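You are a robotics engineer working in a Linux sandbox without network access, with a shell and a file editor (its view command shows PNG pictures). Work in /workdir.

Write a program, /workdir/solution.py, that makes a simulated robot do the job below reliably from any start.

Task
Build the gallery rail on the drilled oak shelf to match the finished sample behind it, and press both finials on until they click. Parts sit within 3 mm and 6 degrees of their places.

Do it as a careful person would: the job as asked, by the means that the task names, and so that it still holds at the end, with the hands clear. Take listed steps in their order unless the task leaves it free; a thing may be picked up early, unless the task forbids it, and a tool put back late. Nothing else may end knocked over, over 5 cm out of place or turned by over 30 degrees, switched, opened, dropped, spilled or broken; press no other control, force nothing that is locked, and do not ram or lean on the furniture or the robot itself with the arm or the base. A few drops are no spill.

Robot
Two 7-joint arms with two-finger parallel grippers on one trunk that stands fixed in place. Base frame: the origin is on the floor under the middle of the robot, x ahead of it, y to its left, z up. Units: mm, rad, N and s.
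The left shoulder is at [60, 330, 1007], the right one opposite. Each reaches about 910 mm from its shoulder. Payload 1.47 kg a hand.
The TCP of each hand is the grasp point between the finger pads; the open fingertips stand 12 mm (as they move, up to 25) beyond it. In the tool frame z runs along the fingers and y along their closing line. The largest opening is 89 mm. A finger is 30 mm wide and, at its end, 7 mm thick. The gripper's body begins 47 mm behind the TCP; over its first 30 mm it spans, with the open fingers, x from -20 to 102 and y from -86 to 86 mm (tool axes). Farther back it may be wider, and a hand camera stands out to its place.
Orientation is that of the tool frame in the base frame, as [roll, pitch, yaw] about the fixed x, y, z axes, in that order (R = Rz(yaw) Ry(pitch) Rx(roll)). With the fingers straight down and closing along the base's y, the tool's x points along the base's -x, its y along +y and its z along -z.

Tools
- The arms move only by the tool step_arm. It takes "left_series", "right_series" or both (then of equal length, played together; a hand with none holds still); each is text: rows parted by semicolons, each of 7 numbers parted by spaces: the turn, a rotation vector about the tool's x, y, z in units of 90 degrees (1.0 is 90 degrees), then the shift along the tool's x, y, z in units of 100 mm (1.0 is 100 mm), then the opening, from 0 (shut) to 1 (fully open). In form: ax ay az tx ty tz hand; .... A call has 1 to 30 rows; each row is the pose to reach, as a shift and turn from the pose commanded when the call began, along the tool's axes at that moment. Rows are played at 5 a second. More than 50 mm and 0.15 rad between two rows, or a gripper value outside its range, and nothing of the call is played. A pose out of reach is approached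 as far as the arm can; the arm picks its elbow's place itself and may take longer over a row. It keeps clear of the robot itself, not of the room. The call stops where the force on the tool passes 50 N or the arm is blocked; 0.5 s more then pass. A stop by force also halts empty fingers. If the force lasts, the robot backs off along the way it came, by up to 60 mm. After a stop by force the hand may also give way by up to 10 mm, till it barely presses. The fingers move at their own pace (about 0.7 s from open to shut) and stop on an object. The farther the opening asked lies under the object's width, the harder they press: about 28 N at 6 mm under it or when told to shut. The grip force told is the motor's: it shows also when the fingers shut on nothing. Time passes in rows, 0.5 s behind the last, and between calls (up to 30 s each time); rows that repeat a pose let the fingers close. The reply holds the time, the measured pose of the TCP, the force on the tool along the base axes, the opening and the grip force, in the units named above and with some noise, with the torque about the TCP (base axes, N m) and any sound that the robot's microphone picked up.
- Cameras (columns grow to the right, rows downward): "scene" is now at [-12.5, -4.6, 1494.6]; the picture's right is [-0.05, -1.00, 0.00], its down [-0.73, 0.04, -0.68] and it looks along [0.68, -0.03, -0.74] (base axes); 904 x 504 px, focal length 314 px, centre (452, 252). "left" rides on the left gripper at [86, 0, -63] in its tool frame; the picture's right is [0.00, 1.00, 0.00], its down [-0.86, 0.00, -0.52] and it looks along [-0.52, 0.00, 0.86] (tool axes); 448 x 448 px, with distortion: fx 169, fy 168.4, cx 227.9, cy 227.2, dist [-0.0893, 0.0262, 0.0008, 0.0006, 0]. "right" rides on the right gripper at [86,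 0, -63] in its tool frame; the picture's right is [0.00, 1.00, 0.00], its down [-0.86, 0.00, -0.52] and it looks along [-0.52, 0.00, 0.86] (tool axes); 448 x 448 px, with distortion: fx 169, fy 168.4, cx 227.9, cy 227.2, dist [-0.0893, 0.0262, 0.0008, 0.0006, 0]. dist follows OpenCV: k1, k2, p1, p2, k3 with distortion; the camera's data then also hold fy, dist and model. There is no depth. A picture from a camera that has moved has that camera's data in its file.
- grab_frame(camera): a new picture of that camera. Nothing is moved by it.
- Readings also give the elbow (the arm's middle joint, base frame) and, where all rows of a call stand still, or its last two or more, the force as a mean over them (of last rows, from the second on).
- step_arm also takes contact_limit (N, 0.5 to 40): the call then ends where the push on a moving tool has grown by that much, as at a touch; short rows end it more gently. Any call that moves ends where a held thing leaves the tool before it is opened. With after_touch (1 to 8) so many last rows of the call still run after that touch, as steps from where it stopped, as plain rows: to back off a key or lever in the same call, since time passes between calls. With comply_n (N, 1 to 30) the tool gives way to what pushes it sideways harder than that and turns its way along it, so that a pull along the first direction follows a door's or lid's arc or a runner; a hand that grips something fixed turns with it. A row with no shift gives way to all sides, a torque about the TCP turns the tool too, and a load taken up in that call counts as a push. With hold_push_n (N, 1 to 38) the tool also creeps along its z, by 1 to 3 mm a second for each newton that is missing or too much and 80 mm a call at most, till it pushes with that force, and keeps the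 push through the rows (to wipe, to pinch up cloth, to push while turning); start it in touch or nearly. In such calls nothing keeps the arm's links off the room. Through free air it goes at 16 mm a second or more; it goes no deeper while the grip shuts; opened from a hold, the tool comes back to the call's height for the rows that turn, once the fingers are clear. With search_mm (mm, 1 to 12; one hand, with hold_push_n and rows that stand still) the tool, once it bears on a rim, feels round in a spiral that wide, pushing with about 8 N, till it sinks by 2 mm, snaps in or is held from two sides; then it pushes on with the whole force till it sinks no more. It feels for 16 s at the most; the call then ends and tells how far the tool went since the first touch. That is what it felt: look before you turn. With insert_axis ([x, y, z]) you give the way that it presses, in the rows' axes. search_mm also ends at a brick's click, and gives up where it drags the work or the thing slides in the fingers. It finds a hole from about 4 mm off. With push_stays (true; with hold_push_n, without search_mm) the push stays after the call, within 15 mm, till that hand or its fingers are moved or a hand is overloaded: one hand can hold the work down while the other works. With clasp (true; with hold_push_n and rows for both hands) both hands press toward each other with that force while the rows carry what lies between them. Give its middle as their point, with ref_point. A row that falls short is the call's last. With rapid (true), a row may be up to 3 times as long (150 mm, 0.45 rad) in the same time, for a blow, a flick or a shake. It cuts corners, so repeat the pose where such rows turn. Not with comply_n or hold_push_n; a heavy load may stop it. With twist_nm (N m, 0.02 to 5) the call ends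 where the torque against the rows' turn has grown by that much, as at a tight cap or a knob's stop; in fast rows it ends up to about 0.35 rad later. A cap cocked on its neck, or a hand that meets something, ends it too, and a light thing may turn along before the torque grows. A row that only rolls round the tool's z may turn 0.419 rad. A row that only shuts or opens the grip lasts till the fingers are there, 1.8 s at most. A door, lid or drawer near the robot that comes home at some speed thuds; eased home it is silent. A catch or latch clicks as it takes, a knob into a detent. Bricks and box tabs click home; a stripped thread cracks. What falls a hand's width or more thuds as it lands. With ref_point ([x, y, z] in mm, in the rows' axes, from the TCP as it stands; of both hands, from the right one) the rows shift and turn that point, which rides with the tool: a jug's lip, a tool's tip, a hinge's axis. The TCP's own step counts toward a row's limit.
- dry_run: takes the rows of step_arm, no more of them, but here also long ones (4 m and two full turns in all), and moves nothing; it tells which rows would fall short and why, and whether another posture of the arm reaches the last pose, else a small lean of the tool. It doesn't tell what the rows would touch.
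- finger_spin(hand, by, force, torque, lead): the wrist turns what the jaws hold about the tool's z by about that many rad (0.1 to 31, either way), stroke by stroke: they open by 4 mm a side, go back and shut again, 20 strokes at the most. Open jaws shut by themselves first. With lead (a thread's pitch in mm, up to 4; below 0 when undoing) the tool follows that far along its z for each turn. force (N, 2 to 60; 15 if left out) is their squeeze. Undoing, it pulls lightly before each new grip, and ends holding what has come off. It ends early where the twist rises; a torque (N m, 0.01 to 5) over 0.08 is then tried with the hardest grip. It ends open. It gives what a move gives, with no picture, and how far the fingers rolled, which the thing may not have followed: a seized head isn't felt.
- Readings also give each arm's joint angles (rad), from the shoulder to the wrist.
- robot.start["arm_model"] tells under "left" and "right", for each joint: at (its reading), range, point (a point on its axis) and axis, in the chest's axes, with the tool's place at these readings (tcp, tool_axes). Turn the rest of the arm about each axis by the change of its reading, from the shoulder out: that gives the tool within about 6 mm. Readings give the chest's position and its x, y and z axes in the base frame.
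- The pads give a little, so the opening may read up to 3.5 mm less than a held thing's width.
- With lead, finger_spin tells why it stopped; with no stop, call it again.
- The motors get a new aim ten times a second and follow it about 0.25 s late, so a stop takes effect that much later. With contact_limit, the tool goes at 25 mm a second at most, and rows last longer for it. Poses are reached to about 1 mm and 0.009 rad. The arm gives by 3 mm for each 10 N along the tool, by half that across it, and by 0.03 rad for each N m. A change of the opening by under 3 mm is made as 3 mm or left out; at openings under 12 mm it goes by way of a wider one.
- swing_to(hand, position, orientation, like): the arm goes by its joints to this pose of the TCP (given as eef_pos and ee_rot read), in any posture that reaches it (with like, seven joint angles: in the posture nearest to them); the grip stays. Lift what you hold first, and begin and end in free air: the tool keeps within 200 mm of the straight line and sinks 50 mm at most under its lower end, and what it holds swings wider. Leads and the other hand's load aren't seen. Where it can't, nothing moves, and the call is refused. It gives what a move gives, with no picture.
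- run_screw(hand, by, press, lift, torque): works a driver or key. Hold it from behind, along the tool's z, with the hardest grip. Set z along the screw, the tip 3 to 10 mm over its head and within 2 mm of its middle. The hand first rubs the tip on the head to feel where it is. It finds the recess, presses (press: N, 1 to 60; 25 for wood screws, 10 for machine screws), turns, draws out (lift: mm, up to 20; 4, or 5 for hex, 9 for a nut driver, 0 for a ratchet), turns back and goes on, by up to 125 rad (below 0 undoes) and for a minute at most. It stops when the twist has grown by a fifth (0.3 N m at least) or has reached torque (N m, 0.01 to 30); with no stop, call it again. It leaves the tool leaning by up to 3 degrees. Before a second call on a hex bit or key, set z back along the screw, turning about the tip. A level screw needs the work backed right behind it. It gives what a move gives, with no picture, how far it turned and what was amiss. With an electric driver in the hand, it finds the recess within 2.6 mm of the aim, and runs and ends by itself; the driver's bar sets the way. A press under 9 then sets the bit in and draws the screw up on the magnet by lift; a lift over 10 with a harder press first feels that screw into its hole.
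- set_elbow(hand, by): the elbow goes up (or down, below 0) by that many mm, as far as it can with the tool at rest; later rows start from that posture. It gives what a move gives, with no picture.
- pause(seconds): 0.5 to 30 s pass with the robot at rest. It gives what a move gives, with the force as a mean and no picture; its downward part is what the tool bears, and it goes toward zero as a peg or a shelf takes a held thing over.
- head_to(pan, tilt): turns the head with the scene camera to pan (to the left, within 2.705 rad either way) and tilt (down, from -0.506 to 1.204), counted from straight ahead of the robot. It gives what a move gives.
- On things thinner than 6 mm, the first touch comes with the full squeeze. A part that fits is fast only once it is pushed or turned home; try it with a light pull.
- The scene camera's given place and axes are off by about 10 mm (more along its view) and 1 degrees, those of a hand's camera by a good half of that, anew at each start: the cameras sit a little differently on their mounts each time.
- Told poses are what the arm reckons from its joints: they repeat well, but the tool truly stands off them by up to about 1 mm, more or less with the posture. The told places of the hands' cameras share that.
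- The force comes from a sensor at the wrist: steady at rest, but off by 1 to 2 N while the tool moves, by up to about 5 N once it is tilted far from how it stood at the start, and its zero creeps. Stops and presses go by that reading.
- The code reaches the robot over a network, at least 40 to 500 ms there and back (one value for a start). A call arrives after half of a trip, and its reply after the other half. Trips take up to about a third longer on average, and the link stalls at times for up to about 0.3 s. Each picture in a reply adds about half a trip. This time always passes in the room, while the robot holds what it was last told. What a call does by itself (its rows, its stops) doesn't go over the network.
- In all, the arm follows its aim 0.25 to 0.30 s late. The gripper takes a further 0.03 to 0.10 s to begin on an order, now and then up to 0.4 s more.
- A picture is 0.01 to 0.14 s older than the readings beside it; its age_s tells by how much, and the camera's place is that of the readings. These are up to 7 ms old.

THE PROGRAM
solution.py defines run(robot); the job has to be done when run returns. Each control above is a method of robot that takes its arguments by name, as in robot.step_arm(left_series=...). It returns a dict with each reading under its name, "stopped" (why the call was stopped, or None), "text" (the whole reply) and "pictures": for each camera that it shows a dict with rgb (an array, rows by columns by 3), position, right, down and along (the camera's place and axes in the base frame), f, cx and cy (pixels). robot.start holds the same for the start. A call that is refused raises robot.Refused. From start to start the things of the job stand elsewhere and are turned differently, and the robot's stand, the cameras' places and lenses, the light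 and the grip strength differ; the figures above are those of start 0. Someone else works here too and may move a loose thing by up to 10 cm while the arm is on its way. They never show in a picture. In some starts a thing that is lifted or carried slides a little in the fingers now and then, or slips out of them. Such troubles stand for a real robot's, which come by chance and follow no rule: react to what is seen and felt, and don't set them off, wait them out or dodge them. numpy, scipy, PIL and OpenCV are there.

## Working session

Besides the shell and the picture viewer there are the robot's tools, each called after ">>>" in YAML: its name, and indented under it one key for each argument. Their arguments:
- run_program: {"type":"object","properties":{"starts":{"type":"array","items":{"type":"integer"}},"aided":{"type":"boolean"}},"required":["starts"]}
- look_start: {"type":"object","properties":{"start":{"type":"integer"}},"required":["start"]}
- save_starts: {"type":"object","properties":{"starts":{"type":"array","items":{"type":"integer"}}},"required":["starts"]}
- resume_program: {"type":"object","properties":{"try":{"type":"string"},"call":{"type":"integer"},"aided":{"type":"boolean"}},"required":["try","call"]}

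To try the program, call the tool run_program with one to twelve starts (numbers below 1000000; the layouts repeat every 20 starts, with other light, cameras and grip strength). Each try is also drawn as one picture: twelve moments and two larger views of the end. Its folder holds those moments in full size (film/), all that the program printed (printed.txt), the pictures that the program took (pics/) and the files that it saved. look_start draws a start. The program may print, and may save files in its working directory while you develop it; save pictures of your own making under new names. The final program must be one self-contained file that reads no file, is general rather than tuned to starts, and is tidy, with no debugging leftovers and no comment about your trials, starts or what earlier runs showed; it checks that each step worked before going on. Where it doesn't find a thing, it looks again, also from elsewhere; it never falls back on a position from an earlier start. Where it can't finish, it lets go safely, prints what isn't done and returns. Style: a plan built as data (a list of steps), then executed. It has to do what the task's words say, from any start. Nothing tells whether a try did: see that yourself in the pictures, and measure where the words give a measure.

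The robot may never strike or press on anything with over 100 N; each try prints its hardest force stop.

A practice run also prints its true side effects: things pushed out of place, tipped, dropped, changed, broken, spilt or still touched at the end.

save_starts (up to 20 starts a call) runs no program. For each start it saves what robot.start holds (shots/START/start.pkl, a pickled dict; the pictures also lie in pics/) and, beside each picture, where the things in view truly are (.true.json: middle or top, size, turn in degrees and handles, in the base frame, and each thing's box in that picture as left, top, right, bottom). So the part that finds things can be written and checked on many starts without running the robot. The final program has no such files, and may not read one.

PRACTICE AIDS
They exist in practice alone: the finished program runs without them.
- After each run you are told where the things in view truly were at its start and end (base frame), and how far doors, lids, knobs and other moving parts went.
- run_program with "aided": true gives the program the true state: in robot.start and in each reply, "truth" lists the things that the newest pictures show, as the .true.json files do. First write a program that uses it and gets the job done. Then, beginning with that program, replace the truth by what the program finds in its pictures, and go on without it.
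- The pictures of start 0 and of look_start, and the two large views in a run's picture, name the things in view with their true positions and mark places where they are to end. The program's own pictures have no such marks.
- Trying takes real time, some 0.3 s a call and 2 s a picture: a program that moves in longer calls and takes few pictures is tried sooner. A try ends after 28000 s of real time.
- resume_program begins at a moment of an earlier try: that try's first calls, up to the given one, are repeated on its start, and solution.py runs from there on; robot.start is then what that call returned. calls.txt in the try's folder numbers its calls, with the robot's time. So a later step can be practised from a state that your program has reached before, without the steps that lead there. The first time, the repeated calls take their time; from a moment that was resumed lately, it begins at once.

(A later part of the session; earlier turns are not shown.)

```bash
cd /workdir; cat dev/src/60_bench* dev/src/70_plan*
```

```text
# ---------------------------------------------------------------- the bench: what is where

TABLE_GUESS, CLUTTER_HEIGHT = 740.0, 110.0
FAINT, HUNCH, SURE = 0.45, 0.62, 0.85


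class Bench:
    """Finds the parts and keeps track of them."""

    def __init__(self, robot):
        self.arms = [Arm(robot, "left"), Arm(robot, "right")]
        self.things, self.shelf, self.rack = [], None, None
        self.table, self.clutter = TABLE_GUESS, np.zeros(CHART_SHAPE, bool)
        self.failed_grips = []

    @property
    def resting(self):
        return [thing for thing in self.things if not isinstance(thing.carrier, Arm)]

    @property
    def floor(self):
        """The height that an empty hand keeps above on its way."""
        return max([self.table + 90] + [thing.corners[:, 2].max() for thing in self.resting]) + 14

    def relief(self):
        """The chart of heights that a loaded hand keeps above on its way."""
        chart = np.maximum(relief_of(self.resting, self.table), self.table + CLUTTER_HEIGHT * self.clutter)
        return ndimage.maximum_filter(chart, 13) + 12

    def others(self, thing):
        return [other for other in self.things if other is not thing]

    def use(self, arm):
        for other in self.arms:
            if other is not arm:
                other.park(self.floor)

    def look_from(self, arm, position, yaw=None, lean=20):
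        self.use(arm)
        position = np.array(position, float)
        pose = arm.eye(position, arm.bearing(position) if yaw is None else yaw, lean)
        arm.travel(pose, min(self.floor, pose[2, 3]), FULL_GAP)
        return arm.look()

    def overview(self, arm, shift=0.0):
        return [self.look_from(arm, (640 + shift, arm.sign * y + shift, self.table + 300)) for y in (400, 130)]

    @staticmethod
    def nearest(views, point, count=1):
        """The views of one camera that show a point best."""
        views = sorted(views, key=lambda view: norm(view.camera[:3, 3] - point) + 1e3 * ~view.shows(point[None])[0])
        return [view for view in views if view.arm is views[0].arm][:count]

    # ------------------------------------------------------------ the first look

    def survey(self):
        """Finds the shelf, fits each camera's seat on it, then finds the rack and all parts."""
        for arm in self.arms:
            arm.park(self.floor)
        views = [view for arm in self.arms for view in self.calibrate(arm)]
        for shift in (40, -40, None):
            if self.find_rack(views):
                break
            if shift is None:
                raise Trouble("the rack was not found")
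            views = [view for arm in self.arms for view in self.overview(arm, shift)]
        self.map_clutter(views, 50)
        self.find_missing(views)
        self.map_clutter(views, 10)

    def calibrate(self, arm):
        for shift in (0, 40, -40):
            views = self.overview(arm, shift)
            level = self.table + SHELF_HEIGHT
            _, middle, yaw = match(woodiness(plan_view(views, level)), 160, 400)
            guesses = [frame((*middle, level), yaw + turn) for turn in (0, 180)]
            pose, share = best_fit(SHELF, guesses, views[1:], [], np.array([20, 20, 20, 1, 1, 5]), spans=(16, 8, 4, 2))
            note("shelf", steps_of(pose), share)  #D
            if share > 0.8:
                break
        else:
            raise Trouble("the shelf was not found")
        shelf, side = Thing(SHELF, frame((*pose[:2, 3], level), heading(pose[:, 0]))), arm.sign
        close = [self.look_from(arm, shelf.pose[:3, 3] + (x, side * y, z), side * yaw, lean)
                 for x, y, z, yaw, lean in ((-70, 20, 210, -20, 20), (-30, 60, 190, 65, 15),
                                            (0, 80, 170, -15, -12), (-50, 90, 210, -95, 42))]
        shelf.local, share = fit(shelf, views[1:] + close, [], np.array([10, 10, 10, 0.2, 0.2, 5]),
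                                 spans=(16, 8, 4, 2, 2), mount_spread=np.array([8, 8, 15, 1, 1, 1]))
        note("calibrated", arm.side, steps_of(shelf.pose), share, steps_of(arm.mount))  #D
        if share < 0.7:
            raise Trouble(f"the {arm.side} camera could not be fitted to the shelf")
        if self.shelf is None:
            self.shelf, self.table = shelf, shelf.pose[2, 3] - SHELF_HEIGHT
            self.things.append(shelf)
        else:
            arm.offset = self.shelf.pose[:3, 3] - shelf.pose[:3, 3]
            arm.aim = frame(arm.offset) @ arm.aim
            arm.read(arm.reply)
            for view in views:
                view.tool = frame(arm.offset) @ view.tool
        return views

    def find_rack(self, views):
        """Finds the rack, and tells the dark posts in it from the spindles."""
        chart = woodiness(plan_view(views, self.table + RACK_HEIGHT))
        blank(chart, self.shelf, 7)
        _, middle, yaw = match(chart, 84, 200)
        self.rack = Thing(RACK, frame((*middle, self.table + RACK_HEIGHT), yaw))
        pegs = [Thing(POST, frame(hole), self.rack) for hole in RACK_HOLES]
        view, = self.nearest(views, self.rack.middle)
        self.rack.local, share = fit(self.rack, [view], pegs, LOOSE)
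        note("rack", steps_of(self.rack.pose), share)  #D
        if share < 0.6:
            return False
        light = [sample(view.rgb, view.pixels(place(peg.pose, np.outer((38, 42, 46), UP)))[None])[..., 0].mean()
                 for peg in pegs]
        note("peg light", np.array(light))  #D
        for index in np.argsort(light)[PARTS[POST]:]:
            pegs[index].kind = SPINDLE
        self.things += [self.rack] + pegs
        return True

    def map_clutter(self, views, least):
        """Charts whatever is at least so wide and is neither table, mat nor a known thing."""
        rgb = plan_view(views, self.table)
        clutter = np.uint8((woodiness(rgb) > 0.8) | (rgb[..., 1] > 1.6 * np.median(rgb[..., 1])))
        for thing in self.things:
            blank(clutter, thing, 35)
        self.clutter = cv2.morphologyEx(clutter, cv2.MORPH_OPEN, np.ones([int(least / CELL)] * 2, np.uint8)) > 0

    def room(self, points, ignore=None):
        """How far points on the table lie from anything that is not bare table."""
        bare = np.uint8(~self.clutter)
        for thing in self.others(ignore):
            blank(bare, thing, 0)
        return look_up(ndimage.distance_transform_edt(np.pad(bare[1:-1, 1:-1], 1)) * CELL, points)

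    # ------------------------------------------------------------ looking again

    def grounded(self, kind, pose):
        return raised(pose, max(0, self.table - place(pose, kind.corners)[:, 2].min()))

    def refresh(self, thing, views):
        """Measures a resting thing anew; tells whether it is about where it was believed to be."""
        pose, share = fit(thing, views, self.others(thing), LOOSE if thing.kind in PARTS else RESTING)
        note("refresh", thing.kind.name, steps_of(frame(-thing.middle) @ pose @ inv(thing.pose) @ frame(thing.middle)), share)  #D
        found = share > (0.7 if thing.kind in PARTS and not thing.carrier else 0.4)
        if found:
            thing.put(self.grounded(thing.kind, pose), thing.carrier)
        return found

    def is_there(self, thing, views):
        """Whether a peg hides the dark dot of its hole, or a finial darkens the rail under it."""
        if thing.kind is FINIAL:
            inward = unit((self.shelf.middle - thing.middle) @ self.shelf.pose[:3, 1] * self.shelf.pose[:3, 1])
            inner, outer = np.c_[6.5 * RING[::2], np.full(12, 4)], np.outer(np.linspace(22, 55, 12), inward)
        else:
            inner, outer = (np.c_[radius * RING[::2], np.zeros(12)] for radius in (1.2, 6.5))
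        points = thing.pose[:3, 3] + np.vstack([inner, outer])
        lights = [sample(view.rgb[..., 0], view.pixels(points)[None])[0] for view in views
                  if view.shows(points[:12]).all() and unit(view.camera[:3, 3] - points[0])[2] > 0.6]
        shades = [np.median(light[:12]) / np.sort(light[12:])[2] for light in lights]
        note("   there?", thing.kind.name, thing.pose[:3, 3], np.array(shades))  #D
        return np.median(shades or 0) < 0.75 if thing.kind is FINIAL else min(shades, default=1) > 0.72

    def free_holes(self, kind):
        """The spots in the shelf and the rack that no peg is known to stand in."""
        spots = [Thing(kind, frame(hole), base) for base, holes in ((self.shelf, SHELF.holes), (self.rack, RACK_HOLES))
                 for hole in holes]
        return [spot for spot in spots if not any(thing.pegged and same_place(thing, spot) for thing in self.things)]

    def take_stock(self, shift, seats):
        """Looks the whole bench over, forgets the parts that are gone and searches for all that are missing."""
        views = []
        for arm in sorted(self.arms, key=lambda arm: arm.parked):
            spots = [self.shelf.middle + (0, arm.sign * y, 0) for y in (20, 130)]
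            spots += [self.rack.middle] if self.rack.middle[1] * arm.sign > 0 else []
            views += [self.look_from(arm, (x + shift / 2, y + shift / 2, self.floor + 112)) for x, y, _ in spots]
            views += self.overview(arm, shift)
        for base in (self.shelf, self.rack):
            self.find_base(base, views)
        for thing in [thing for thing in self.things if thing.kind in PARTS]:
            near = self.nearest(views, thing.middle, 2)
            if thing.rough or not (thing.carrier or self.refresh(thing, near)):
                self.things.remove(thing)
            elif thing.carrier and thing.kind is FINIAL and not self.is_there(thing, near):
                self.things.remove(thing)
        self.find_missing(views, seats)

    def find_base(self, base, views):
        """Follows the shelf or the rack to where it now stands."""
        if self.refresh(base, self.nearest(views, base.middle, 2)):
            return
        chart = woodiness(plan_view(views, base.pose[2, 3]))
        blank(chart, self.rack if base is self.shelf else self.shelf, 7)
        _, middle, yaw = match(chart, *np.ptp(base.kind.corners, axis=0)[:2])
        before, turn = base.local, wrap(2 * (yaw - heading(base.pose[:, 0]))) / 2
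        base.local = frame((*middle, before[2, 3]), heading(before[:, 0]) + turn)
        if not self.refresh(base, self.nearest(views, base.middle, 2)):
            base.local = before
            raise Trouble(f"the {base.kind.name} was not found")

    def find_missing(self, views, seats=()):
        """Searches for the parts that are not accounted for, the large ones first."""
        wood = np.max([woodiness(plan_view(views, self.table + height)) for height in (10, 30)], axis=0) > 0.5
        wood &= ~ndimage.binary_dilation(self.clutter, iterations=8)
        cells = AREA[0] + 2 * CELL * np.argwhere(wood[::2, ::2])
        for kind, count in PARTS.items():
            for _ in range(count - sum(thing.kind is kind for thing in self.things)):
                self.find(kind, views, cells, [seat for seat in seats if seat.kind is kind])

    def find(self, kind, views, cells, seats):
        """Follows up the leads to one part. It may also have dropped into a hole, or onto one of the seats."""
        if kind in PEGS:
            seats = [spot for spot in self.free_holes(kind) if self.is_there(spot, views)]
        elif kind is FINIAL:
            seats = [seat for seat in seats if self.is_there(seat, self.nearest(views, seat.middle, 2))]
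        found = [(HUNCH, Thing(kind, seat.local, seat.carrier, rough=not kind.round)) for seat in seats]
        for lead, spot in Search(kind, views, self.things, self.table).leads(cells, 4):
            if lead > FAINT:
                score, thing = self.examine(kind, spot)
                note("lead", kind.name, lead, spot, "->", score, thing.middle, thing.pose[2, :3], "rough" * thing.rough)  #D
                found += [(score, thing)] if score > FAINT else []
                if score - self.doubt(thing) > SURE:
                    break
        if found:
            self.things.append(max(found, key=lambda lead: lead[0] - self.doubt(lead[1]))[1])
        note("FOUND" if found else "NOT FOUND", kind.name, self.things[-1].middle, self.things[-1].carrier and "seat")  #D

    def doubt(self, thing):
        """Grows with each time that the fingers failed to take something at about that place."""
        return 0.09 * sum(norm(pose[:2, 3] - thing.middle[:2]) < 45 for pose in self.failed_grips)

    def examine(self, kind, spot):
        """Looks at a lead from close by: how sure it is that the part lies there, and the part as measured."""
        arm = min(self.arms, key=lambda arm: norm(arm.shoulder - spot[:3]))
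        views = [self.look_from(arm, (*(spot[:2] + 45 * side), self.floor + 112)) for side in RING[4::8]]
        search = Search(kind, views, self.things, self.table)
        (score, spot), bed = max(((search.hone(spot, bed), bed) for bed in kind.beds), key=lambda lead: lead[0][0])
        thing = Thing(kind, poses_of(spot[None])[0] @ bed, rough=True)
        if abs(spot[2] - self.table) < 6 and abs(spot[4]) < 900 / search.length:
            guesses = [frame((*spot[:2], self.table), spot[3] + turn) @ bed for bed in kind.beds
                       for turn in range(0, 360, 45 if kind is FINIAL else 180)]
            pose, share = best_fit(kind, guesses, views, self.things, LOOSE, spans=(6, 3, 2, 2))
            note("   fit", share, pose[2])  #D
            if share > 0.75:
                return 1.0, Thing(kind, self.grounded(kind, pose))
        return score, thing


# ---------------------------------------------------------------- choosing arm, grip and way

Leg = namedtuple("Leg", "cost arm thing grip goal spot", defaults=[None] * 5)
HOVER, RELAY_COST = 55.0, 2.0


def cheapest(legs):
    return min(legs, key=lambda leg: leg.cost, default=Leg(np.inf))


class Planner(Bench):
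    """Finds the easiest way to move a part. A leg is one move with one grip, from where it is to a spot."""

    def crowding(self, tools, thing, width, gap):
        """How little room the hand has round a thing at each of a stack of tool poses; infinite if it has none."""
        shut = place(tools, np.vstack([corners(box) for box in hand_boxes(width)]))
        clear = shut[..., 2] - self.table
        for base in (self.shelf, self.rack):
            clear = np.minimum(clear, box_distance(place(inv(base.pose), shut), base.kind.boxes))
        free = (clear[:, :64].min(axis=1) > 1.2) & (clear[:, 64:].min(axis=1) > 6)
        cost = np.where(free, 0.0, np.inf)
        solid = np.vstack([place(other.pose, other.kind.skin) for other in self.others(thing)])
        coarse = self.clutter[::4, ::4]
        cells = AREA[0] + CELL * 4 * np.argwhere(coarse & ~ndimage.binary_erosion(coarse))
        unknown = np.vstack([np.c_[cells, np.full(len(cells), self.table + height)] for height in (50, 100, 150)])
        for points, least, wanted in ((solid, 1.5, 8.0), (unknown, -np.inf, 12.0)):
            points = points[box_distance(points[:, :2], [np.percentile(tools[:, :2, 3], (0, 100), axis=0)]) < 170]
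            if len(points) and free.any():
                space = box_distance(place(np.float32(inv(tools[free])), np.float32(points)), hand_boxes(gap)).min(axis=1)
                cost[free] += np.where(space < least, np.inf, np.minimum(np.maximum(0, 1 - space / wanted) ** 2, 3))
        return cost

    def access(self, thing, spot, ways):
        """For each arm and grip, how awkward it is to hold the thing at a spot, and the tool's best pose for it."""
        tools = standings(spot)[None] @ np.array([way.local for way in ways])[:, None]
        strain = np.array([np.maximum(arm.strain(tools), arm.strain(raised(tools, HOVER))) for arm in self.arms])
        cost = np.where(strain > 1.5, np.inf, strain + [(arm.posture(tools)[2] / 200) ** 2 for arm in self.arms])
        for size in {(way.width, way.gap) for way in ways}:
            chosen = np.isfinite(cost).any(axis=0) & np.array([[(way.width, way.gap) == size] for way in ways])
            if chosen.any():
                cost[:, chosen] += self.crowding(tools[chosen], thing, *size)
        return cost.min(axis=2), tools[np.arange(len(ways)), cost.argmin(axis=2)]

    def legs(self, thing, starts, ways, ends, only=None):
        """The easiest leg from each start to one of the ends, which are given as (spot, cost of going on from there)."""
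        ends = [(spot, rest) for spot, rest in ends if rest < np.inf]
        if not (ends and ways):
            return [Leg(np.inf)] * len(starts)
        tips = thing.kind is FINIAL and not starts[0].upright and not ends[0][0].rough
        arrivals = [self.access(thing, tipped(spot) if tips else spot, ways) for spot, _ in ends]
        onward = np.array([cost + rest for (cost, _), (_, rest) in zip(arrivals, ends)]) + [way.cost for way in ways]
        found = []
        for start in starts:
            cost, takes = self.access(thing, start, ways)
            cost[[only not in (None, arm) for arm in self.arms]] = np.inf
            total = cost + self.misgiving(takes) + onward
            end, arm, way = np.unravel_index(np.argmin(total), total.shape)
            grip, spot = ways[way]._replace(local=inv(start.pose) @ takes[arm, way]), ends[end][0]
            goal = Thing(thing.kind, None)
            goal.put(arrivals[end][1][arm, way] @ inv(grip.local), spot.carrier)
            found.append(Leg(total.min(), self.arms[arm], thing, grip, goal, spot))
        return found

    def misgiving(self, tools):
        """A cost for the tool poses that are much like one at which a grip failed."""
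        return sum(2.0 * (norm((tools - pose)[..., :3, :] * [25, 25, 25, 1], axis=(-2, -1)) < 12)
                   for pose in self.failed_grips)

    def routes(self, thing, starts, goals, relay=True):
        """The first leg of the easiest way to one of the goals, from each of some spots that the thing may have."""
        ends = [(goal, 0.0) for goal in goals if thing.kind is not FINIAL or starts[0].upright]
        stops = self.stops(thing) if relay else []
        if stops:
            ends += [(stop, RELAY_COST + leg.cost) for stop, leg in zip(stops, self.routes(thing, stops, goals, False))]
        return self.legs(thing, starts, fine_grips(thing.kind, starts[0].upright), ends)

    def stops(self, thing):
        """Where a part can be set down on its way, to be taken anew."""
        kind = thing.kind
        if kind is LONG_RAIL:
            height = PEG_BODY + RAIL_HEIGHT * 0.75
            return [Thing(kind, frame((x, 5, height), 90, 1.1), self.shelf) for x in (0, 30, 55)]
        if kind is FINIAL:
            points = np.array([(x, y, self.table) for x in (540, 590) for y in range(-160, 161, 80)])
            return [Thing(kind, frame(point)) for point in points[self.room(points, thing) > 35]]
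        spots = self.free_holes(kind) if kind in PEGS else [
            Thing(kind, frame((18 * np.cos(np.radians(yaw)) ** 2, y, 0), yaw), self.shelf)
            for y in (-72, 0, 72) for yaw in range(0, 360, 30)]
        return [spot for spot in spots if self.is_free(spot, self.others(thing))]

    @staticmethod
    def is_free(spot, things):
        return all(box_distance(place(inv(spot.pose) @ thing.pose, thing.kind.skin), spot.kind.boxes).min() > 6
                   for thing in things if thing.kind in PARTS)

    def table_spots(self, thing, bed):
        """Roomy spots on the bare table, left, right and midway, for a part on one of its beds, with their costs."""
        yaws, zones = range(0, 360, 30), np.arange(-450, 451, 25)[:36].reshape(3, -1)
        poses = np.array([[[frame((x, y, self.table), yaw) for x in range(535, 760, 20) for y in zone]
                           for zone in zones] for yaw in yaws]) @ bed
        room = self.room(place(poses, thing.kind.skin[::4]), thing).min(axis=-1)
        distance = norm(poses[..., :3, 3] - thing.pose[:3, 3], axis=-1)
        cost = np.where(room > 10, 3 * np.maximum(0, 1 - room / 50) ** 2 + distance / 500, np.inf)
        cost += np.maximum(0, poses[..., 0, 3] - 620) / 300
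        return [(Thing(thing.kind, row[np.argmin(costs)], rough=True), costs.min())
                for row, costs in zip(poses.reshape(-1, *poses.shape[2:]), cost.reshape(-1, cost.shape[2]))
                if costs.min() < np.inf]

    def table_leg(self, thing, bed, ways, goals, arm=None):
        """The easiest leg onto the bare table, to a spot from where the part can be brought on."""
        ends = self.table_spots(thing, bed)
        spots = [spot for spot, _ in ends]
        if not spots:
            return Leg(np.inf)
        onward = [self.handover(thing, spot)[0] for spot in spots] if spots[0].overturned else \
            self.routes(thing, spots, goals)
        ends = [(spot, cost + min(leg.cost, 15)) for (spot, cost), leg in zip(ends, onward)]
        return self.legs(thing, [Thing(thing.kind, thing.pose, rough=True)], ways, ends, arm)[0]

    def handover(self, rail, spot):
        """How best to take a rail at a spot so that passing it on turns it upward; the taker's grip; the new bed."""
        found = []
        for (index, giver), yaw in itertools.product(enumerate(self.arms), (0, 180)):
            give, take, turned = passing_grips(spot, giver.sign, yaw)
            if turned[2, 2] > spot.bed[2, 2] + 0.5:
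                found.append((Leg(self.access(rail, spot, [give])[0][index, 0], giver, rail, give), take, turned))
        return min(found, key=lambda option: option[0].cost)
```

```bash
cd /workdir; cat dev/src/80_work* dev/src/90_run* dev/shim.py
```

```text
# ---------------------------------------------------------------- handling

ENTRY = {SPINDLE: 10.0, POST: 10.0, SHORT_RAIL: 24.0, LONG_RAIL: 17.0, FINIAL: 10.0}
PAD = np.array([[-15.0, 0, 25], [15, 0, 25]])
IN_HAND = np.array([[0.6, 0.8, 0.6, 0.3, 0.7, 0.3], [2, 0.8, 2, 0.3, 8, 0.3]])
WIGGLES = [(1, 0), (-1, 1), (-1, -1), (1, -1)]
RETRIES = np.vstack([(0, 0), 2 * RING[::8], (0, 0), 2 * RING[4::8], 3.6 * RING[::3]])
NEST = 10.0


class Handler(Planner):
    """Takes, carries, puts down and presses."""
    origin = None

    # ------------------------------------------------------------ taking

    def pick(self, arm, thing, grip):
        kind = thing.kind
        self.use(arm)
        away = -(thing.pose @ grip.local)[:3, 2] if thing.rough and kind is FINIAL else UP
        hover = frame(HOVER * away) @ thing.pose @ grip.local
        extra = max(0, arm.shortfall(hover, self.relief(), FULL_GAP))
        arm.travel(raised(hover, extra), self.floor, FULL_GAP)
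        views = [arm.look()]
        if thing.carrier and not self.refresh(thing.carrier, views):
            raise Trouble(f"the {thing.carrier.kind.name} is not where it was")
        if not (thing.pegged or thing.rough or self.refresh(thing, views)):
            self.things.remove(thing)
            raise Trouble(f"the {kind.name} is not where it was")
        goal = thing.pose @ grip.local
        above = max(thing.corners[:, 2].max() - place(goal, PAD)[:, 2].min(), 0) + (8 if thing.rough else 4)
        arm.follow([arm.aim], grip.gap, rest=2)
        arm.follow([frame(HOVER * away) @ goal, frame((above + 8) * away) @ goal], stride=20)
        arm.settle(frame(above * away) @ goal, PAD.mean(axis=0), 0.6)
        if not self.close_on(arm, goal, away, grip, 7.0 if thing.rough else 3.5):
            self.things.remove(thing)
            self.failed_grips.append(goal)
            raise Trouble(f"the fingers did not get hold of the {kind.name}")
        self.origin = Thing(kind, thing.local, thing.carrier)
        thing.put(thing.pose, arm)
        arm.load, arm.held_width = thing, arm.opening
        if thing.rough:
            if not arm.follow([frame((25 if away is UP else HOVER) * away + 3 * UP) @ arm.aim], stride=5, contact_limit=10):
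                raise Trouble(f"the {kind.name} is caught")
        else:
            arm.follow([raised(arm.aim, 4), raised(arm.aim, 14)])

    @staticmethod
    def close_on(arm, goal, away, grip, slack):
        """Goes the last bit to a grip and shuts the fingers; tells whether they met the part and nothing else."""
        if not arm.follow([frame(away * (away @ (goal - arm.pose)[:3, 3])) @ arm.aim], stride=5, contact_limit=6):
            note("touched at", away @ (arm.pose - goal)[:3, 3], arm.force)  #D
            if away @ (arm.pose - goal)[:3, 3] > slack:
                return False
            arm.follow([frame(1.5 * away) @ arm.aim])
        arm.grip(0)
        note("gripped", arm.opening, arm.force, steps_of(inv(goal) @ arm.pose))  #D
        return (grip.width - 2.5 if slack < 5 else 4) < arm.opening < grip.width + 6

    def lookout(self, arm, near):
        """A pose like the given one and near it, in which the load hangs low over bare table."""
        thing = arm.load
        shifts = np.array([(x, y, 0) for x in range(-312, 97, 12) for y in range(-240, 241, 12)], float)
        poses = np.tile(near, (len(shifts), 1, 1))
        poses[:, :3, 3] += shifts
        poses[:, 2, 3] += arm.shortfall(poses, self.relief()) + 1
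        eyes, points = (poses @ arm.mount)[:, None, :3, 3], place(poses @ thing.local, thing.kind.skin[::7])
        behind = eyes + (points - eyes) * (eyes[..., 2:] - self.table) / (eyes - points)[..., 2:]
        room = self.room(np.concatenate([behind, points], axis=1), thing)
        cost = norm(shifts, axis=1) + 2 * poses[:, 2, 3] + 100 * arm.strain(poses)
        return poses[np.argmin(cost + 25 * np.maximum(0, 16 - room).mean(axis=1))]

    def check_load(self, arm, goal):
        """Looks at the held part against bare table near its goal, to learn how it sits in the fingers."""
        thing = arm.load
        arm.travel(self.lookout(arm, goal.pose @ inv(thing.local)), self.relief())
        view = arm.look()
        pivot = view.tool @ frame((0, 0, fingertip(thing.kind.width) - 9))
        fits = [fit(thing, [view], self.others(thing), spread, pivot) for spread in IN_HAND]
        for pose, share in fits:  #D
            note("in hand", steps_of(inv(pivot) @ pose @ inv(thing.pose) @ pivot), share, "at", thing.middle)  #D
        pose, share = fits[0] if fits[0][1] > fits[1][1] - 0.15 else fits[1]
        if share > 0.5:
            thing.put(pose, arm)

    # ------------------------------------------------------------ putting

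    @staticmethod
    def sink(arm, depth):
        """Lowers the load gently by up to depth, going where a chamfer pushes it; tells whether it came to bear."""
        arm.follow([arm.aim], rest=2)
        bottom, zero, tries, lowest = arm.pose[2, 3] - depth, arm.force, 0, np.inf
        while tries < 3:
            if arm.rise(bottom - arm.aim[2, 3], stride=1, contact_limit=2):
                return False
            arm.rise(-2, rest=2)
            push = arm.force - zero
            note("   sink", arm.pose[2, 3] - bottom - depth, push, arm.reply[arm.side + "_wrist_torque"])  #D
            tries, lowest = tries + 1 if arm.pose[2, 3] > lowest - 0.5 else 0, min(lowest, arm.pose[2, 3])
            if norm(push[:2]) > max(0.6, 0.33 * push[2]):
                arm.follow([frame((*unit(push[:2]), 1)) @ arm.aim])
            elif push[2] > 1.2:
                break
        return True

    def aim_at(self, arm, goal, entry):
        """Measures load and goal anew; a peg also feels for the top beside its hole."""
        thing = arm.load
        self.check_load(arm, goal)
        arm.travel(raised(goal.pose @ inv(thing.local), entry + 30), self.relief())
        if goal.carrier and not self.refresh(goal.carrier, [arm.look()]):
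            raise Trouble(f"the {goal.carrier.kind.name} is not where it was")
        if thing.kind in PEGS:
            aside = 8 * unit((goal.carrier.middle - goal.middle) * [1, 1, 0])
            arm.follow([frame(aside + (0, 0, entry + 10)) @ goal.pose @ inv(thing.local)])
            if self.sink(arm, 18):
                note("flat at", thing.pose[2, 3] - goal.pose[2, 3])  #D
                thing.put(raised(thing.pose, goal.pose[2, 3] + entry - thing.pose[2, 3]), arm)
            arm.rise(goal.pose[2, 3] + entry + 6 - thing.pose[2, 3])

    def put_down(self, arm, goal, entry):
        """Lowers the load onto its place; entry is the height above it at which pins and holes first meet."""
        thing = arm.load
        for attempt, shift in enumerate(RETRIES):
            if attempt % 4 == 0:
                self.aim_at(arm, goal, entry)
            key = place(thing.local, np.array([[0, 0, thing.kind.foot]]))[0]
            pose = frame((*shift, 0)) @ goal.pose @ inv(thing.local)
            arm.settle(raised(pose, entry + 4), key, 0.4 if entry else 2, 0.15 if thing.kind is LONG_RAIL else 0.4)
            before = steps_of(inv(goal.pose) @ thing.pose)  #D
            bears = self.sink(arm, entry + 11)
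            for wiggle in WIGGLES + [None]:
                height = thing.pose[2, 3] - goal.pose[2, 3]
                note("put", np.array(shift), "from", before, "to", steps_of(inv(goal.pose) @ thing.pose), arm.opening, bears)  #D
                if bears and height < 4:
                    return
                if wiggle is None or not bears or height > entry - 1.8:
                    break
                arm.follow([frame((*wiggle, 3)) @ arm.aim])
                bears = self.sink(arm, height + 8)
            arm.rise(entry + 6 - height)
        raise Trouble(f"the {thing.kind.name} would not go onto its place")

    def let_go(self, arm, spot, gap):
        thing, arm.load = arm.load, None
        thing.local, thing.carrier, thing.rough = spot.local, spot.carrier, spot.rough
        arm.aim[2, 3] = arm.pose[2, 3]
        arm.grip(gap)
        arm.rise(45)

    def lay(self, arm, above):
        """Lowers the load from a pose just over the table until it touches, and lets go."""
        thing = arm.load
        arm.travel(above, self.relief())
        arm.rise(-35, stride=2, contact_limit=3)
        self.let_go(arm, Thing(thing.kind, thing.pose, rough=True), arm.opening + OPEN_BY)

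    def unload(self, arm):
        """Gets a hand empty and clear: a peg goes back into its hole, any other part onto the table."""
        with suppress(Trouble):
            if arm.holding and self.origin.pegged:
                self.put_down(arm, self.origin, ENTRY[arm.load.kind])
                self.let_go(arm, self.origin, arm.opening + OPEN_BY)
        with suppress(Trouble):
            if arm.holding:
                self.lay(arm, self.lookout(arm, arm.aim))
        if arm.load:
            self.things.remove(arm.load)
            arm.load = None
        if not arm.parked:
            arm.grip(arm.gap or arm.opening + OPEN_BY)
            arm.rise(50)
            arm.park(self.floor)

    def pass_over(self, giver, taker, grip):
        """Passes a rail from one hand to the other, which comes at it from a quarter turn further round."""
        rail = giver.load
        giver.travel(tool((580, 0, self.floor + 50), roll=-45 * giver.sign), self.relief())
        goal = rail.pose @ grip.local
        taker.travel(goal @ frame((0, 0, -60)), self.floor, grip.gap)
        if not self.close_on(taker, goal, -goal[:3, 2], grip, 3.5):
            taker.grip(grip.gap)
            taker.follow([goal @ frame((0, 0, -60))])
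            self.use(giver)
            raise Trouble(f"the {rail.kind.name} could not be passed to the other hand")
        rail.put(rail.pose, taker)
        giver.load, taker.load, taker.held_width = None, rail, taker.opening
        giver.grip(giver.opening + OPEN_BY)
        giver.follow([giver.aim @ frame((0, 0, -60))])
        self.use(taker)

    def press_on(self, finial):
        """Presses on a finial with its top nested between the fingertips until it clicks; tells whether it did."""
        ways = [Grip(tool((0, 0, 15), 0, 0, roll) @ frame((0, 0, -7 - fingertip(NEST))), (roll / 25) ** 2, NEST, 3 * NEST)
                for roll in range(-35, 36, 5)]
        cost, poses = self.access(finial, finial, ways)
        index = np.unravel_index(np.argmin(cost + [way.cost for way in ways]), cost.shape)
        arm, pose = self.arms[index[0]], poses[index]
        self.use(arm)
        arm.travel(raised(pose, 30), self.floor, NEST)
        arm.settle(raised(pose, 7), PAD.mean(axis=0), 0.8)
        arm.follow([arm.aim], rest=2)
        zero, clicked, moving = arm.force, False, True
        while moving and not clicked and arm.pose[2, 3] > pose[2, 3] - 12 and arm.force[2] - zero[2] < 44:
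            drift, step = (arm.pose - pose)[:2, 3], 3 if arm.force[2] - zero[2] < 36 else 1.5
            moving = arm.follow([frame((*-0.5 * drift, -step)) @ arm.aim], rest=2) and arm.aim[2, 3] > pose[2, 3] - 60
            clicked = any(sound in arm.reply.get("heard", "") for sound in ("snap", "click"))
            note("press", tool_angles(pose), arm.aim[2, 3] - pose[2, 3], arm.pose[:3, 3] - pose[:3, 3], arm.force - zero, arm.opening)  #D
        arm.follow([raised(pose, 2)], stride=10)
        arm.follow([raised(pose, 40)], 3 * NEST)
        return clicked


# ---------------------------------------------------------------- the job

MOVES, MISHAPS = 70, 14


class Step:
    """Something to do for one of some goals on the shelf. Steps of one stage may be done in any order."""

    def __init__(self, stage, text, action, goals):
        self.stage, self.text, self.action, self.goals = stage, text, action, goals
        self.kind, self.thing = goals[0].kind, None


class Builder(Handler):
    """Works through a plan, and picks up again after a mishap."""
    plan = ()

    @property
    def todo(self):
        return [step for step in self.plan if step.thing not in self.things]

    @property
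    def stage(self):
        return [step for step in self.todo if step.stage == self.todo[0].stage]

    @property
    def unplaced(self):
        return [thing for thing in self.things if thing.kind in PARTS and all(thing is not s.thing for s in self.plan)]

    def goals_for(self, kind):
        return [goal for step in self.todo if step.kind is kind for goal in step.goals]

    def build(self, plan):
        self.plan, mishaps, stocked = plan, 0, True
        for _ in range(MOVES):
            if not self.todo or mishaps > MISHAPS:
                return
            try:
                if not stocked:
                    seats = [step.goals[0] for step in self.stage if step.action is Builder.bring]
                    self.take_stock((0, 40, -40)[(mishaps - 1) % 3], seats)
                    stocked = True
                checkpoint(self)  #D
                self.advance()
            except Trouble as trouble:
                print(f"Mishap: {trouble}.")
                note("TROUBLE", trouble)  #D
                mishaps, stocked = mishaps + 1, False
                for arm in sorted(self.arms, key=lambda arm: arm.parked):
                    self.unload(arm)

    def advance(self):
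        """Makes the most urgent move that there is a way for."""
        needed = [thing for thing in self.unplaced if any(thing.kind is step.kind for step in self.stage)]
        moves = [(Builder.clear_away, thing) for thing in self.unplaced if thing.rough and self.doubt(thing) < 0.15]
        moves += [(step.action, step) for step in self.stage]
        moves += [(Builder.turn_over, thing) for thing in needed if thing.overturned and not thing.rough]
        moves += [(Builder.clear_away, thing) for thing in needed if not thing.pegged]
        if not any(move(self, subject) for move, subject in moves):
            raise Trouble(f"no way to {self.todo[0].text}")

    def bring(self, step):
        """Brings a part to the step's goal, or one leg nearer to it."""
        things = [thing for thing in self.unplaced if thing.kind is step.kind and not (thing.rough or thing.overturned)]
        leg = Leg(np.inf)
        for relay in (False, True):
            for thing in things if leg.cost > RELAY_COST else ():
                in_the_way = [other for other in self.unplaced if other is not thing]
                goals = [goal for goal in step.goals if self.is_free(goal, in_the_way)]
                leg = cheapest([leg] + self.routes(thing, [thing], goals, relay))
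        if leg.cost == np.inf:
            return False
        report(step.text, leg)  #D
        arm, thing = leg.arm, leg.thing
        met = [step for step in self.stage if step.kind is thing.kind and same_place(step.goals[0], leg.spot)]
        self.pick(arm, thing, leg.grip)
        self.put_down(arm, leg.goal, ENTRY[thing.kind] if met or thing.kind in PEGS else 0.0)
        self.let_go(arm, leg.spot, leg.grip.gap)
        if met or thing.pegged:
            arm.grip(FULL_GAP)
            views = [arm.look()]
            note("after", fit(thing, views, [], RESTING / 10)[1])  #D
            if thing.kind.round and not self.is_there(thing, views):
                self.things.remove(thing)
                raise Trouble(f"the {thing.kind.name} did not stay where it was put")
        for step in met:
            step.thing = thing
        return True

    def press(self, step):
        finial = next(thing for thing in self.things if thing.kind is FINIAL and same_place(thing, step.goals[0]))
        if not self.press_on(finial):
            raise Trouble("a finial did not click")
        step.thing = finial
        return True

    def clear_away(self, thing):
        """Lays a part on a roomy spot of the bare table."""
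        ways = rough_grips(thing.kind, thing.bed)
        cost, takes = self.access(thing, Thing(thing.kind, thing.pose, rough=True), ways)
        cost = (cost + self.misgiving(takes)).min(axis=0) + [way.cost for way in ways]
        ways = [ways[index] for index in np.argsort(cost)[:24] if cost[index] < np.inf]
        leg = self.table_leg(thing, thing.bed, ways, self.goals_for(thing.kind)) if ways else Leg(np.inf)
        if leg.cost < np.inf:
            report("clear away", leg)  #D
            thing.rough = True
            self.pick(leg.arm, thing, leg.grip)
            self.lay_out(leg)
        return leg.cost < np.inf

    def turn_over(self, rail):
        """Gives a rail that lies on its side or back a quarter turn."""
        leg, grip, bed = self.handover(rail, rail)
        if leg.cost < np.inf:
            note("===== turn over", leg.arm.side, rail.pose[2, :3], leg.cost)  #D
            taker = next(arm for arm in self.arms if arm is not leg.arm)
            self.pick(leg.arm, rail, leg.grip)
            self.pass_over(leg.arm, taker, grip)
            self.lay_out(self.table_leg(rail, bed, [grip], self.goals_for(rail.kind), taker))
        return leg.cost < np.inf

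    def lay_out(self, leg):
        """Ends a leg onto the table, and measures the part there."""
        if leg.cost == np.inf:
            raise Trouble("there is no room on the table")
        thing, bed = leg.thing, leg.spot.bed
        self.lay(leg.arm, raised(leg.goal.pose @ inv(thing.local), 15))
        self.things.remove(thing)
        there = leg.spot.pose @ inv(bed)
        score, thing = self.examine(thing.kind, np.r_[there[:3, 3], heading(there[:, 0]), 0])
        note("laid", score, thing.middle, thing.pose[2, :3], thing.rough)  #D
        if thing.rough:
            raise Trouble(f"the {thing.kind.name} is not where it was laid")
        self.things.append(thing)


def make_plan(bench):
    """Pegs first, from the far end toward the rack; the short rails lie under the long one's laps."""
    def goals(kind, *poses):
        return [Thing(kind, pose, bench.shelf) for pose in poses]

    plan = []
    for hole in sorted(SHELF.holes, key=lambda hole: -norm(place(bench.shelf.pose, hole[None]) - bench.rack.middle)):
        kind = POST if hole[0] < 0 and abs(hole[1]) > 150 else SPINDLE
        plan.append(Step(1, f"stand a {kind.name}", Builder.bring, goals(kind, frame(hole))))
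    for y in (-180, 180):
        plan.append(Step(2, "lay a short rail", Builder.bring, goals(SHORT_RAIL, frame((0, y, PEG_BODY)))))
    either_way = [frame((-62, 0, PEG_BODY), yaw) for yaw in (90, -90)]
    plan.append(Step(3, "lay the long rail", Builder.bring, goals(LONG_RAIL, *either_way)))
    for stage, y in ((4, -180), (6, 180)):
        seat = goals(FINIAL, frame((-62, y, PEG_BODY + RAIL_HEIGHT)))
        plan.append(Step(stage, "set a finial on its post", Builder.bring, seat))
        plan.append(Step(stage + 1, "press a finial home", Builder.press, seat))
    return plan


def run(robot):
    robot = _Log(robot)  #D
    builder = Builder(robot)
    try:
        builder.survey()
        builder.build(make_plan(builder))
        for arm in builder.arms:
            arm.park(builder.floor)
    except Trouble as trouble:
        print(f"Gave up: {trouble}.")
    finally:  #D
        robot.dump()  #D
    for step in builder.todo:
        print(f"Not done: {step.text}.")


# ======================= dev shim =======================
import pickle as _pk, time as _time
np.set_printoptions(precision=2, suppress=True, linewidth=170)
class _Log:
    def __init__(s, robot):
        s._r = robot; s.start = robot.start; s.Refused = robot.Refused; s.n = 0; s.last = robot.start; s.calls = 0; s.truth = robot.start.get('truth'); s.moves=[]
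    def __getattr__(s, name):
        f = getattr(s._r, name)
        def g(**kw):
            if name == 'step_arm' and s.__dict__.get('drop_in') is not None:
                key = [k for k in kw if k.endswith('series')][0]; rows = kw[key].split('; ')
                if len(rows) > s.drop_in and 'contact_limit' not in kw:
                    n, s.drop_in = s.drop_in, None; gap = (s.last[key[:-6] + 'opening'] + 9) / 88.7
                    rows = rows[:n] + [r.rsplit(' ', 1)[0] + ' %.3f' % gap for r in rows[n:n + 4]]
                    g(**{key: '; '.join(rows)}); note('   DEV DROP after row', n)
                    return g(**{key: '; '.join(['0 0 0 0 0 0 0'] * 3)})
                s.drop_in -= len(rows)
                if s.drop_in < 0: s.drop_in = None
            d = f(**kw); s.calls += 1
            if d.get('truth') is not None: s.truth = d['truth']
            if name == 'grab_frame':
                st = {k: v for k, v in s.last.items() if k not in ('pictures', 'truth', 'arm_model')}
                _pk.dump({'pictures': d['pictures'], 'state': st, 'truth': d.get('truth'), 'calls': s.calls}, open('v%03d.pkl' % s.n, 'wb')); s.n += 1
            elif 'left_eef_pos' in d:
                s.last = d
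                s.moves.append((s.calls, name, kw, {k: v for k, v in d.items() if k not in ('pictures', 'arm_model')}))
                extra = {k: v for k, v in d.items() if not k.startswith(('left', 'right', 'chest', 'head', 'time', 'text', 'pictures', 'truth', 'stop'))}
                if extra: note('   extra', extra)
                if d['stopped'] and 'as much as was asked' not in d['stopped']: note('   STOP', d['stopped'][:90])
            return d
        return g
    def dump(s): _pk.dump(s.moves, open('moves.pkl', 'wb'))
_LOG=[None]
_oi=_Log.__init__
def _ni(s,r): _oi(s,r); _LOG[0]=s
_Log.__init__=_ni
def note(*a):
    L=_LOG[0]
    a=[('%.2f'%x if isinstance(x,(float,np.floating)) else x) for x in a]
    if L is None: print(*a); return
    with open('log.txt','a') as f: print('[c%d v%d t%.0f]'%(L.calls,L.n,L.last['time']),*a,file=f)
def _kinds(): return {k.name:k for k in (SPINDLE,POST,FINIAL,SHORT_RAIL,LONG_RAIL,SHELF,RACK)}
def checkpoint(b):
    L=_LOG[0]
    if L is None: return
    objs=list(b.arms)+list(b.things)
    class P(_pk.Pickler):
        def persistent_id(s,o):
            if isinstance(o,(Turned,Plank)): return ('kind',o.name)
            if isinstance(o,_Log): return ('robot',0)
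            if isinstance(o,type) and o.__name__ in ('Arm','Thing','Builder','View','Step'): return ('class',o.__name__)
            if o is Builder.bring or o is Builder.press: return ('action',o.__name__)
            return None
        def reducer_override(s,o):
            if isinstance(o,(Arm,Thing,Builder,View,Step)):
                d=dict(o.__dict__)
                if 'reply' in d: d['reply']={k:v for k,v in d['reply'].items() if k not in ('pictures','truth')}
                import copyreg
                return (copyreg._reconstructor,(type(o),object,None),d)
            return NotImplemented
    with open('ck%04d.pkl'%(L.calls+getattr(L,'base',0) if 'base' in L.__dict__ else L.calls),'wb') as f: P(f).dump(b)
def restore(path,robot):
    class U(_pk.Unpickler):
        def persistent_load(s,p):
            return _kinds()[p[1]] if p[0]=='kind' else robot if p[0]=='robot' else getattr(Builder,p[1]) if p[0]=='action' else globals()[p[1]]
    b=U(open(path,'rb')).load()
    if isinstance(robot,_Log):
        robot.calls=int(path[-8:-4]); robot.last=max((a.reply for a in b.arms),key=lambda r:r['time'])
    return b
def bare_arm(robot,side):
    S0=_pk.load(open('/workdir/shots/0/start.pkl','rb')); real=robot.start
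    robot.start=S0; a=Arm(robot,side); robot.start=real
    a.read(robot.pause(seconds=0.5)); a.aim=a.pose; a.gap=0
    return a
def true_near(arm):
    T=arm.robot.grab_frame(camera=arm.side)['truth']; T=T['things'] if isinstance(T,dict) else T
    t=min([t for t in T if 'shelf' not in t['name']],key=lambda t:np.linalg.norm(np.array(t['centre'])-arm.pose[:3,3]))
    return '%s %s tilt %s rel %s shelf %s'%(t['name'],t['centre'],t['tilt'],np.array(t['centre'])-arm.pose[:3,3],T[0]['centre'])

def truth_of(robot):
    T=robot.truth; return T['things'] if isinstance(T,dict) else T

def report(text,leg):
    note("=====",text,"%.2f"%leg.cost,leg.arm.side,leg.thing.middle,tool_angles(leg.thing.pose@leg.grip.local),"grip",leg.grip.local[:3,3],leg.grip.gap,"->",leg.goal.middle,tool_angles(leg.goal.pose@leg.grip.local))
```

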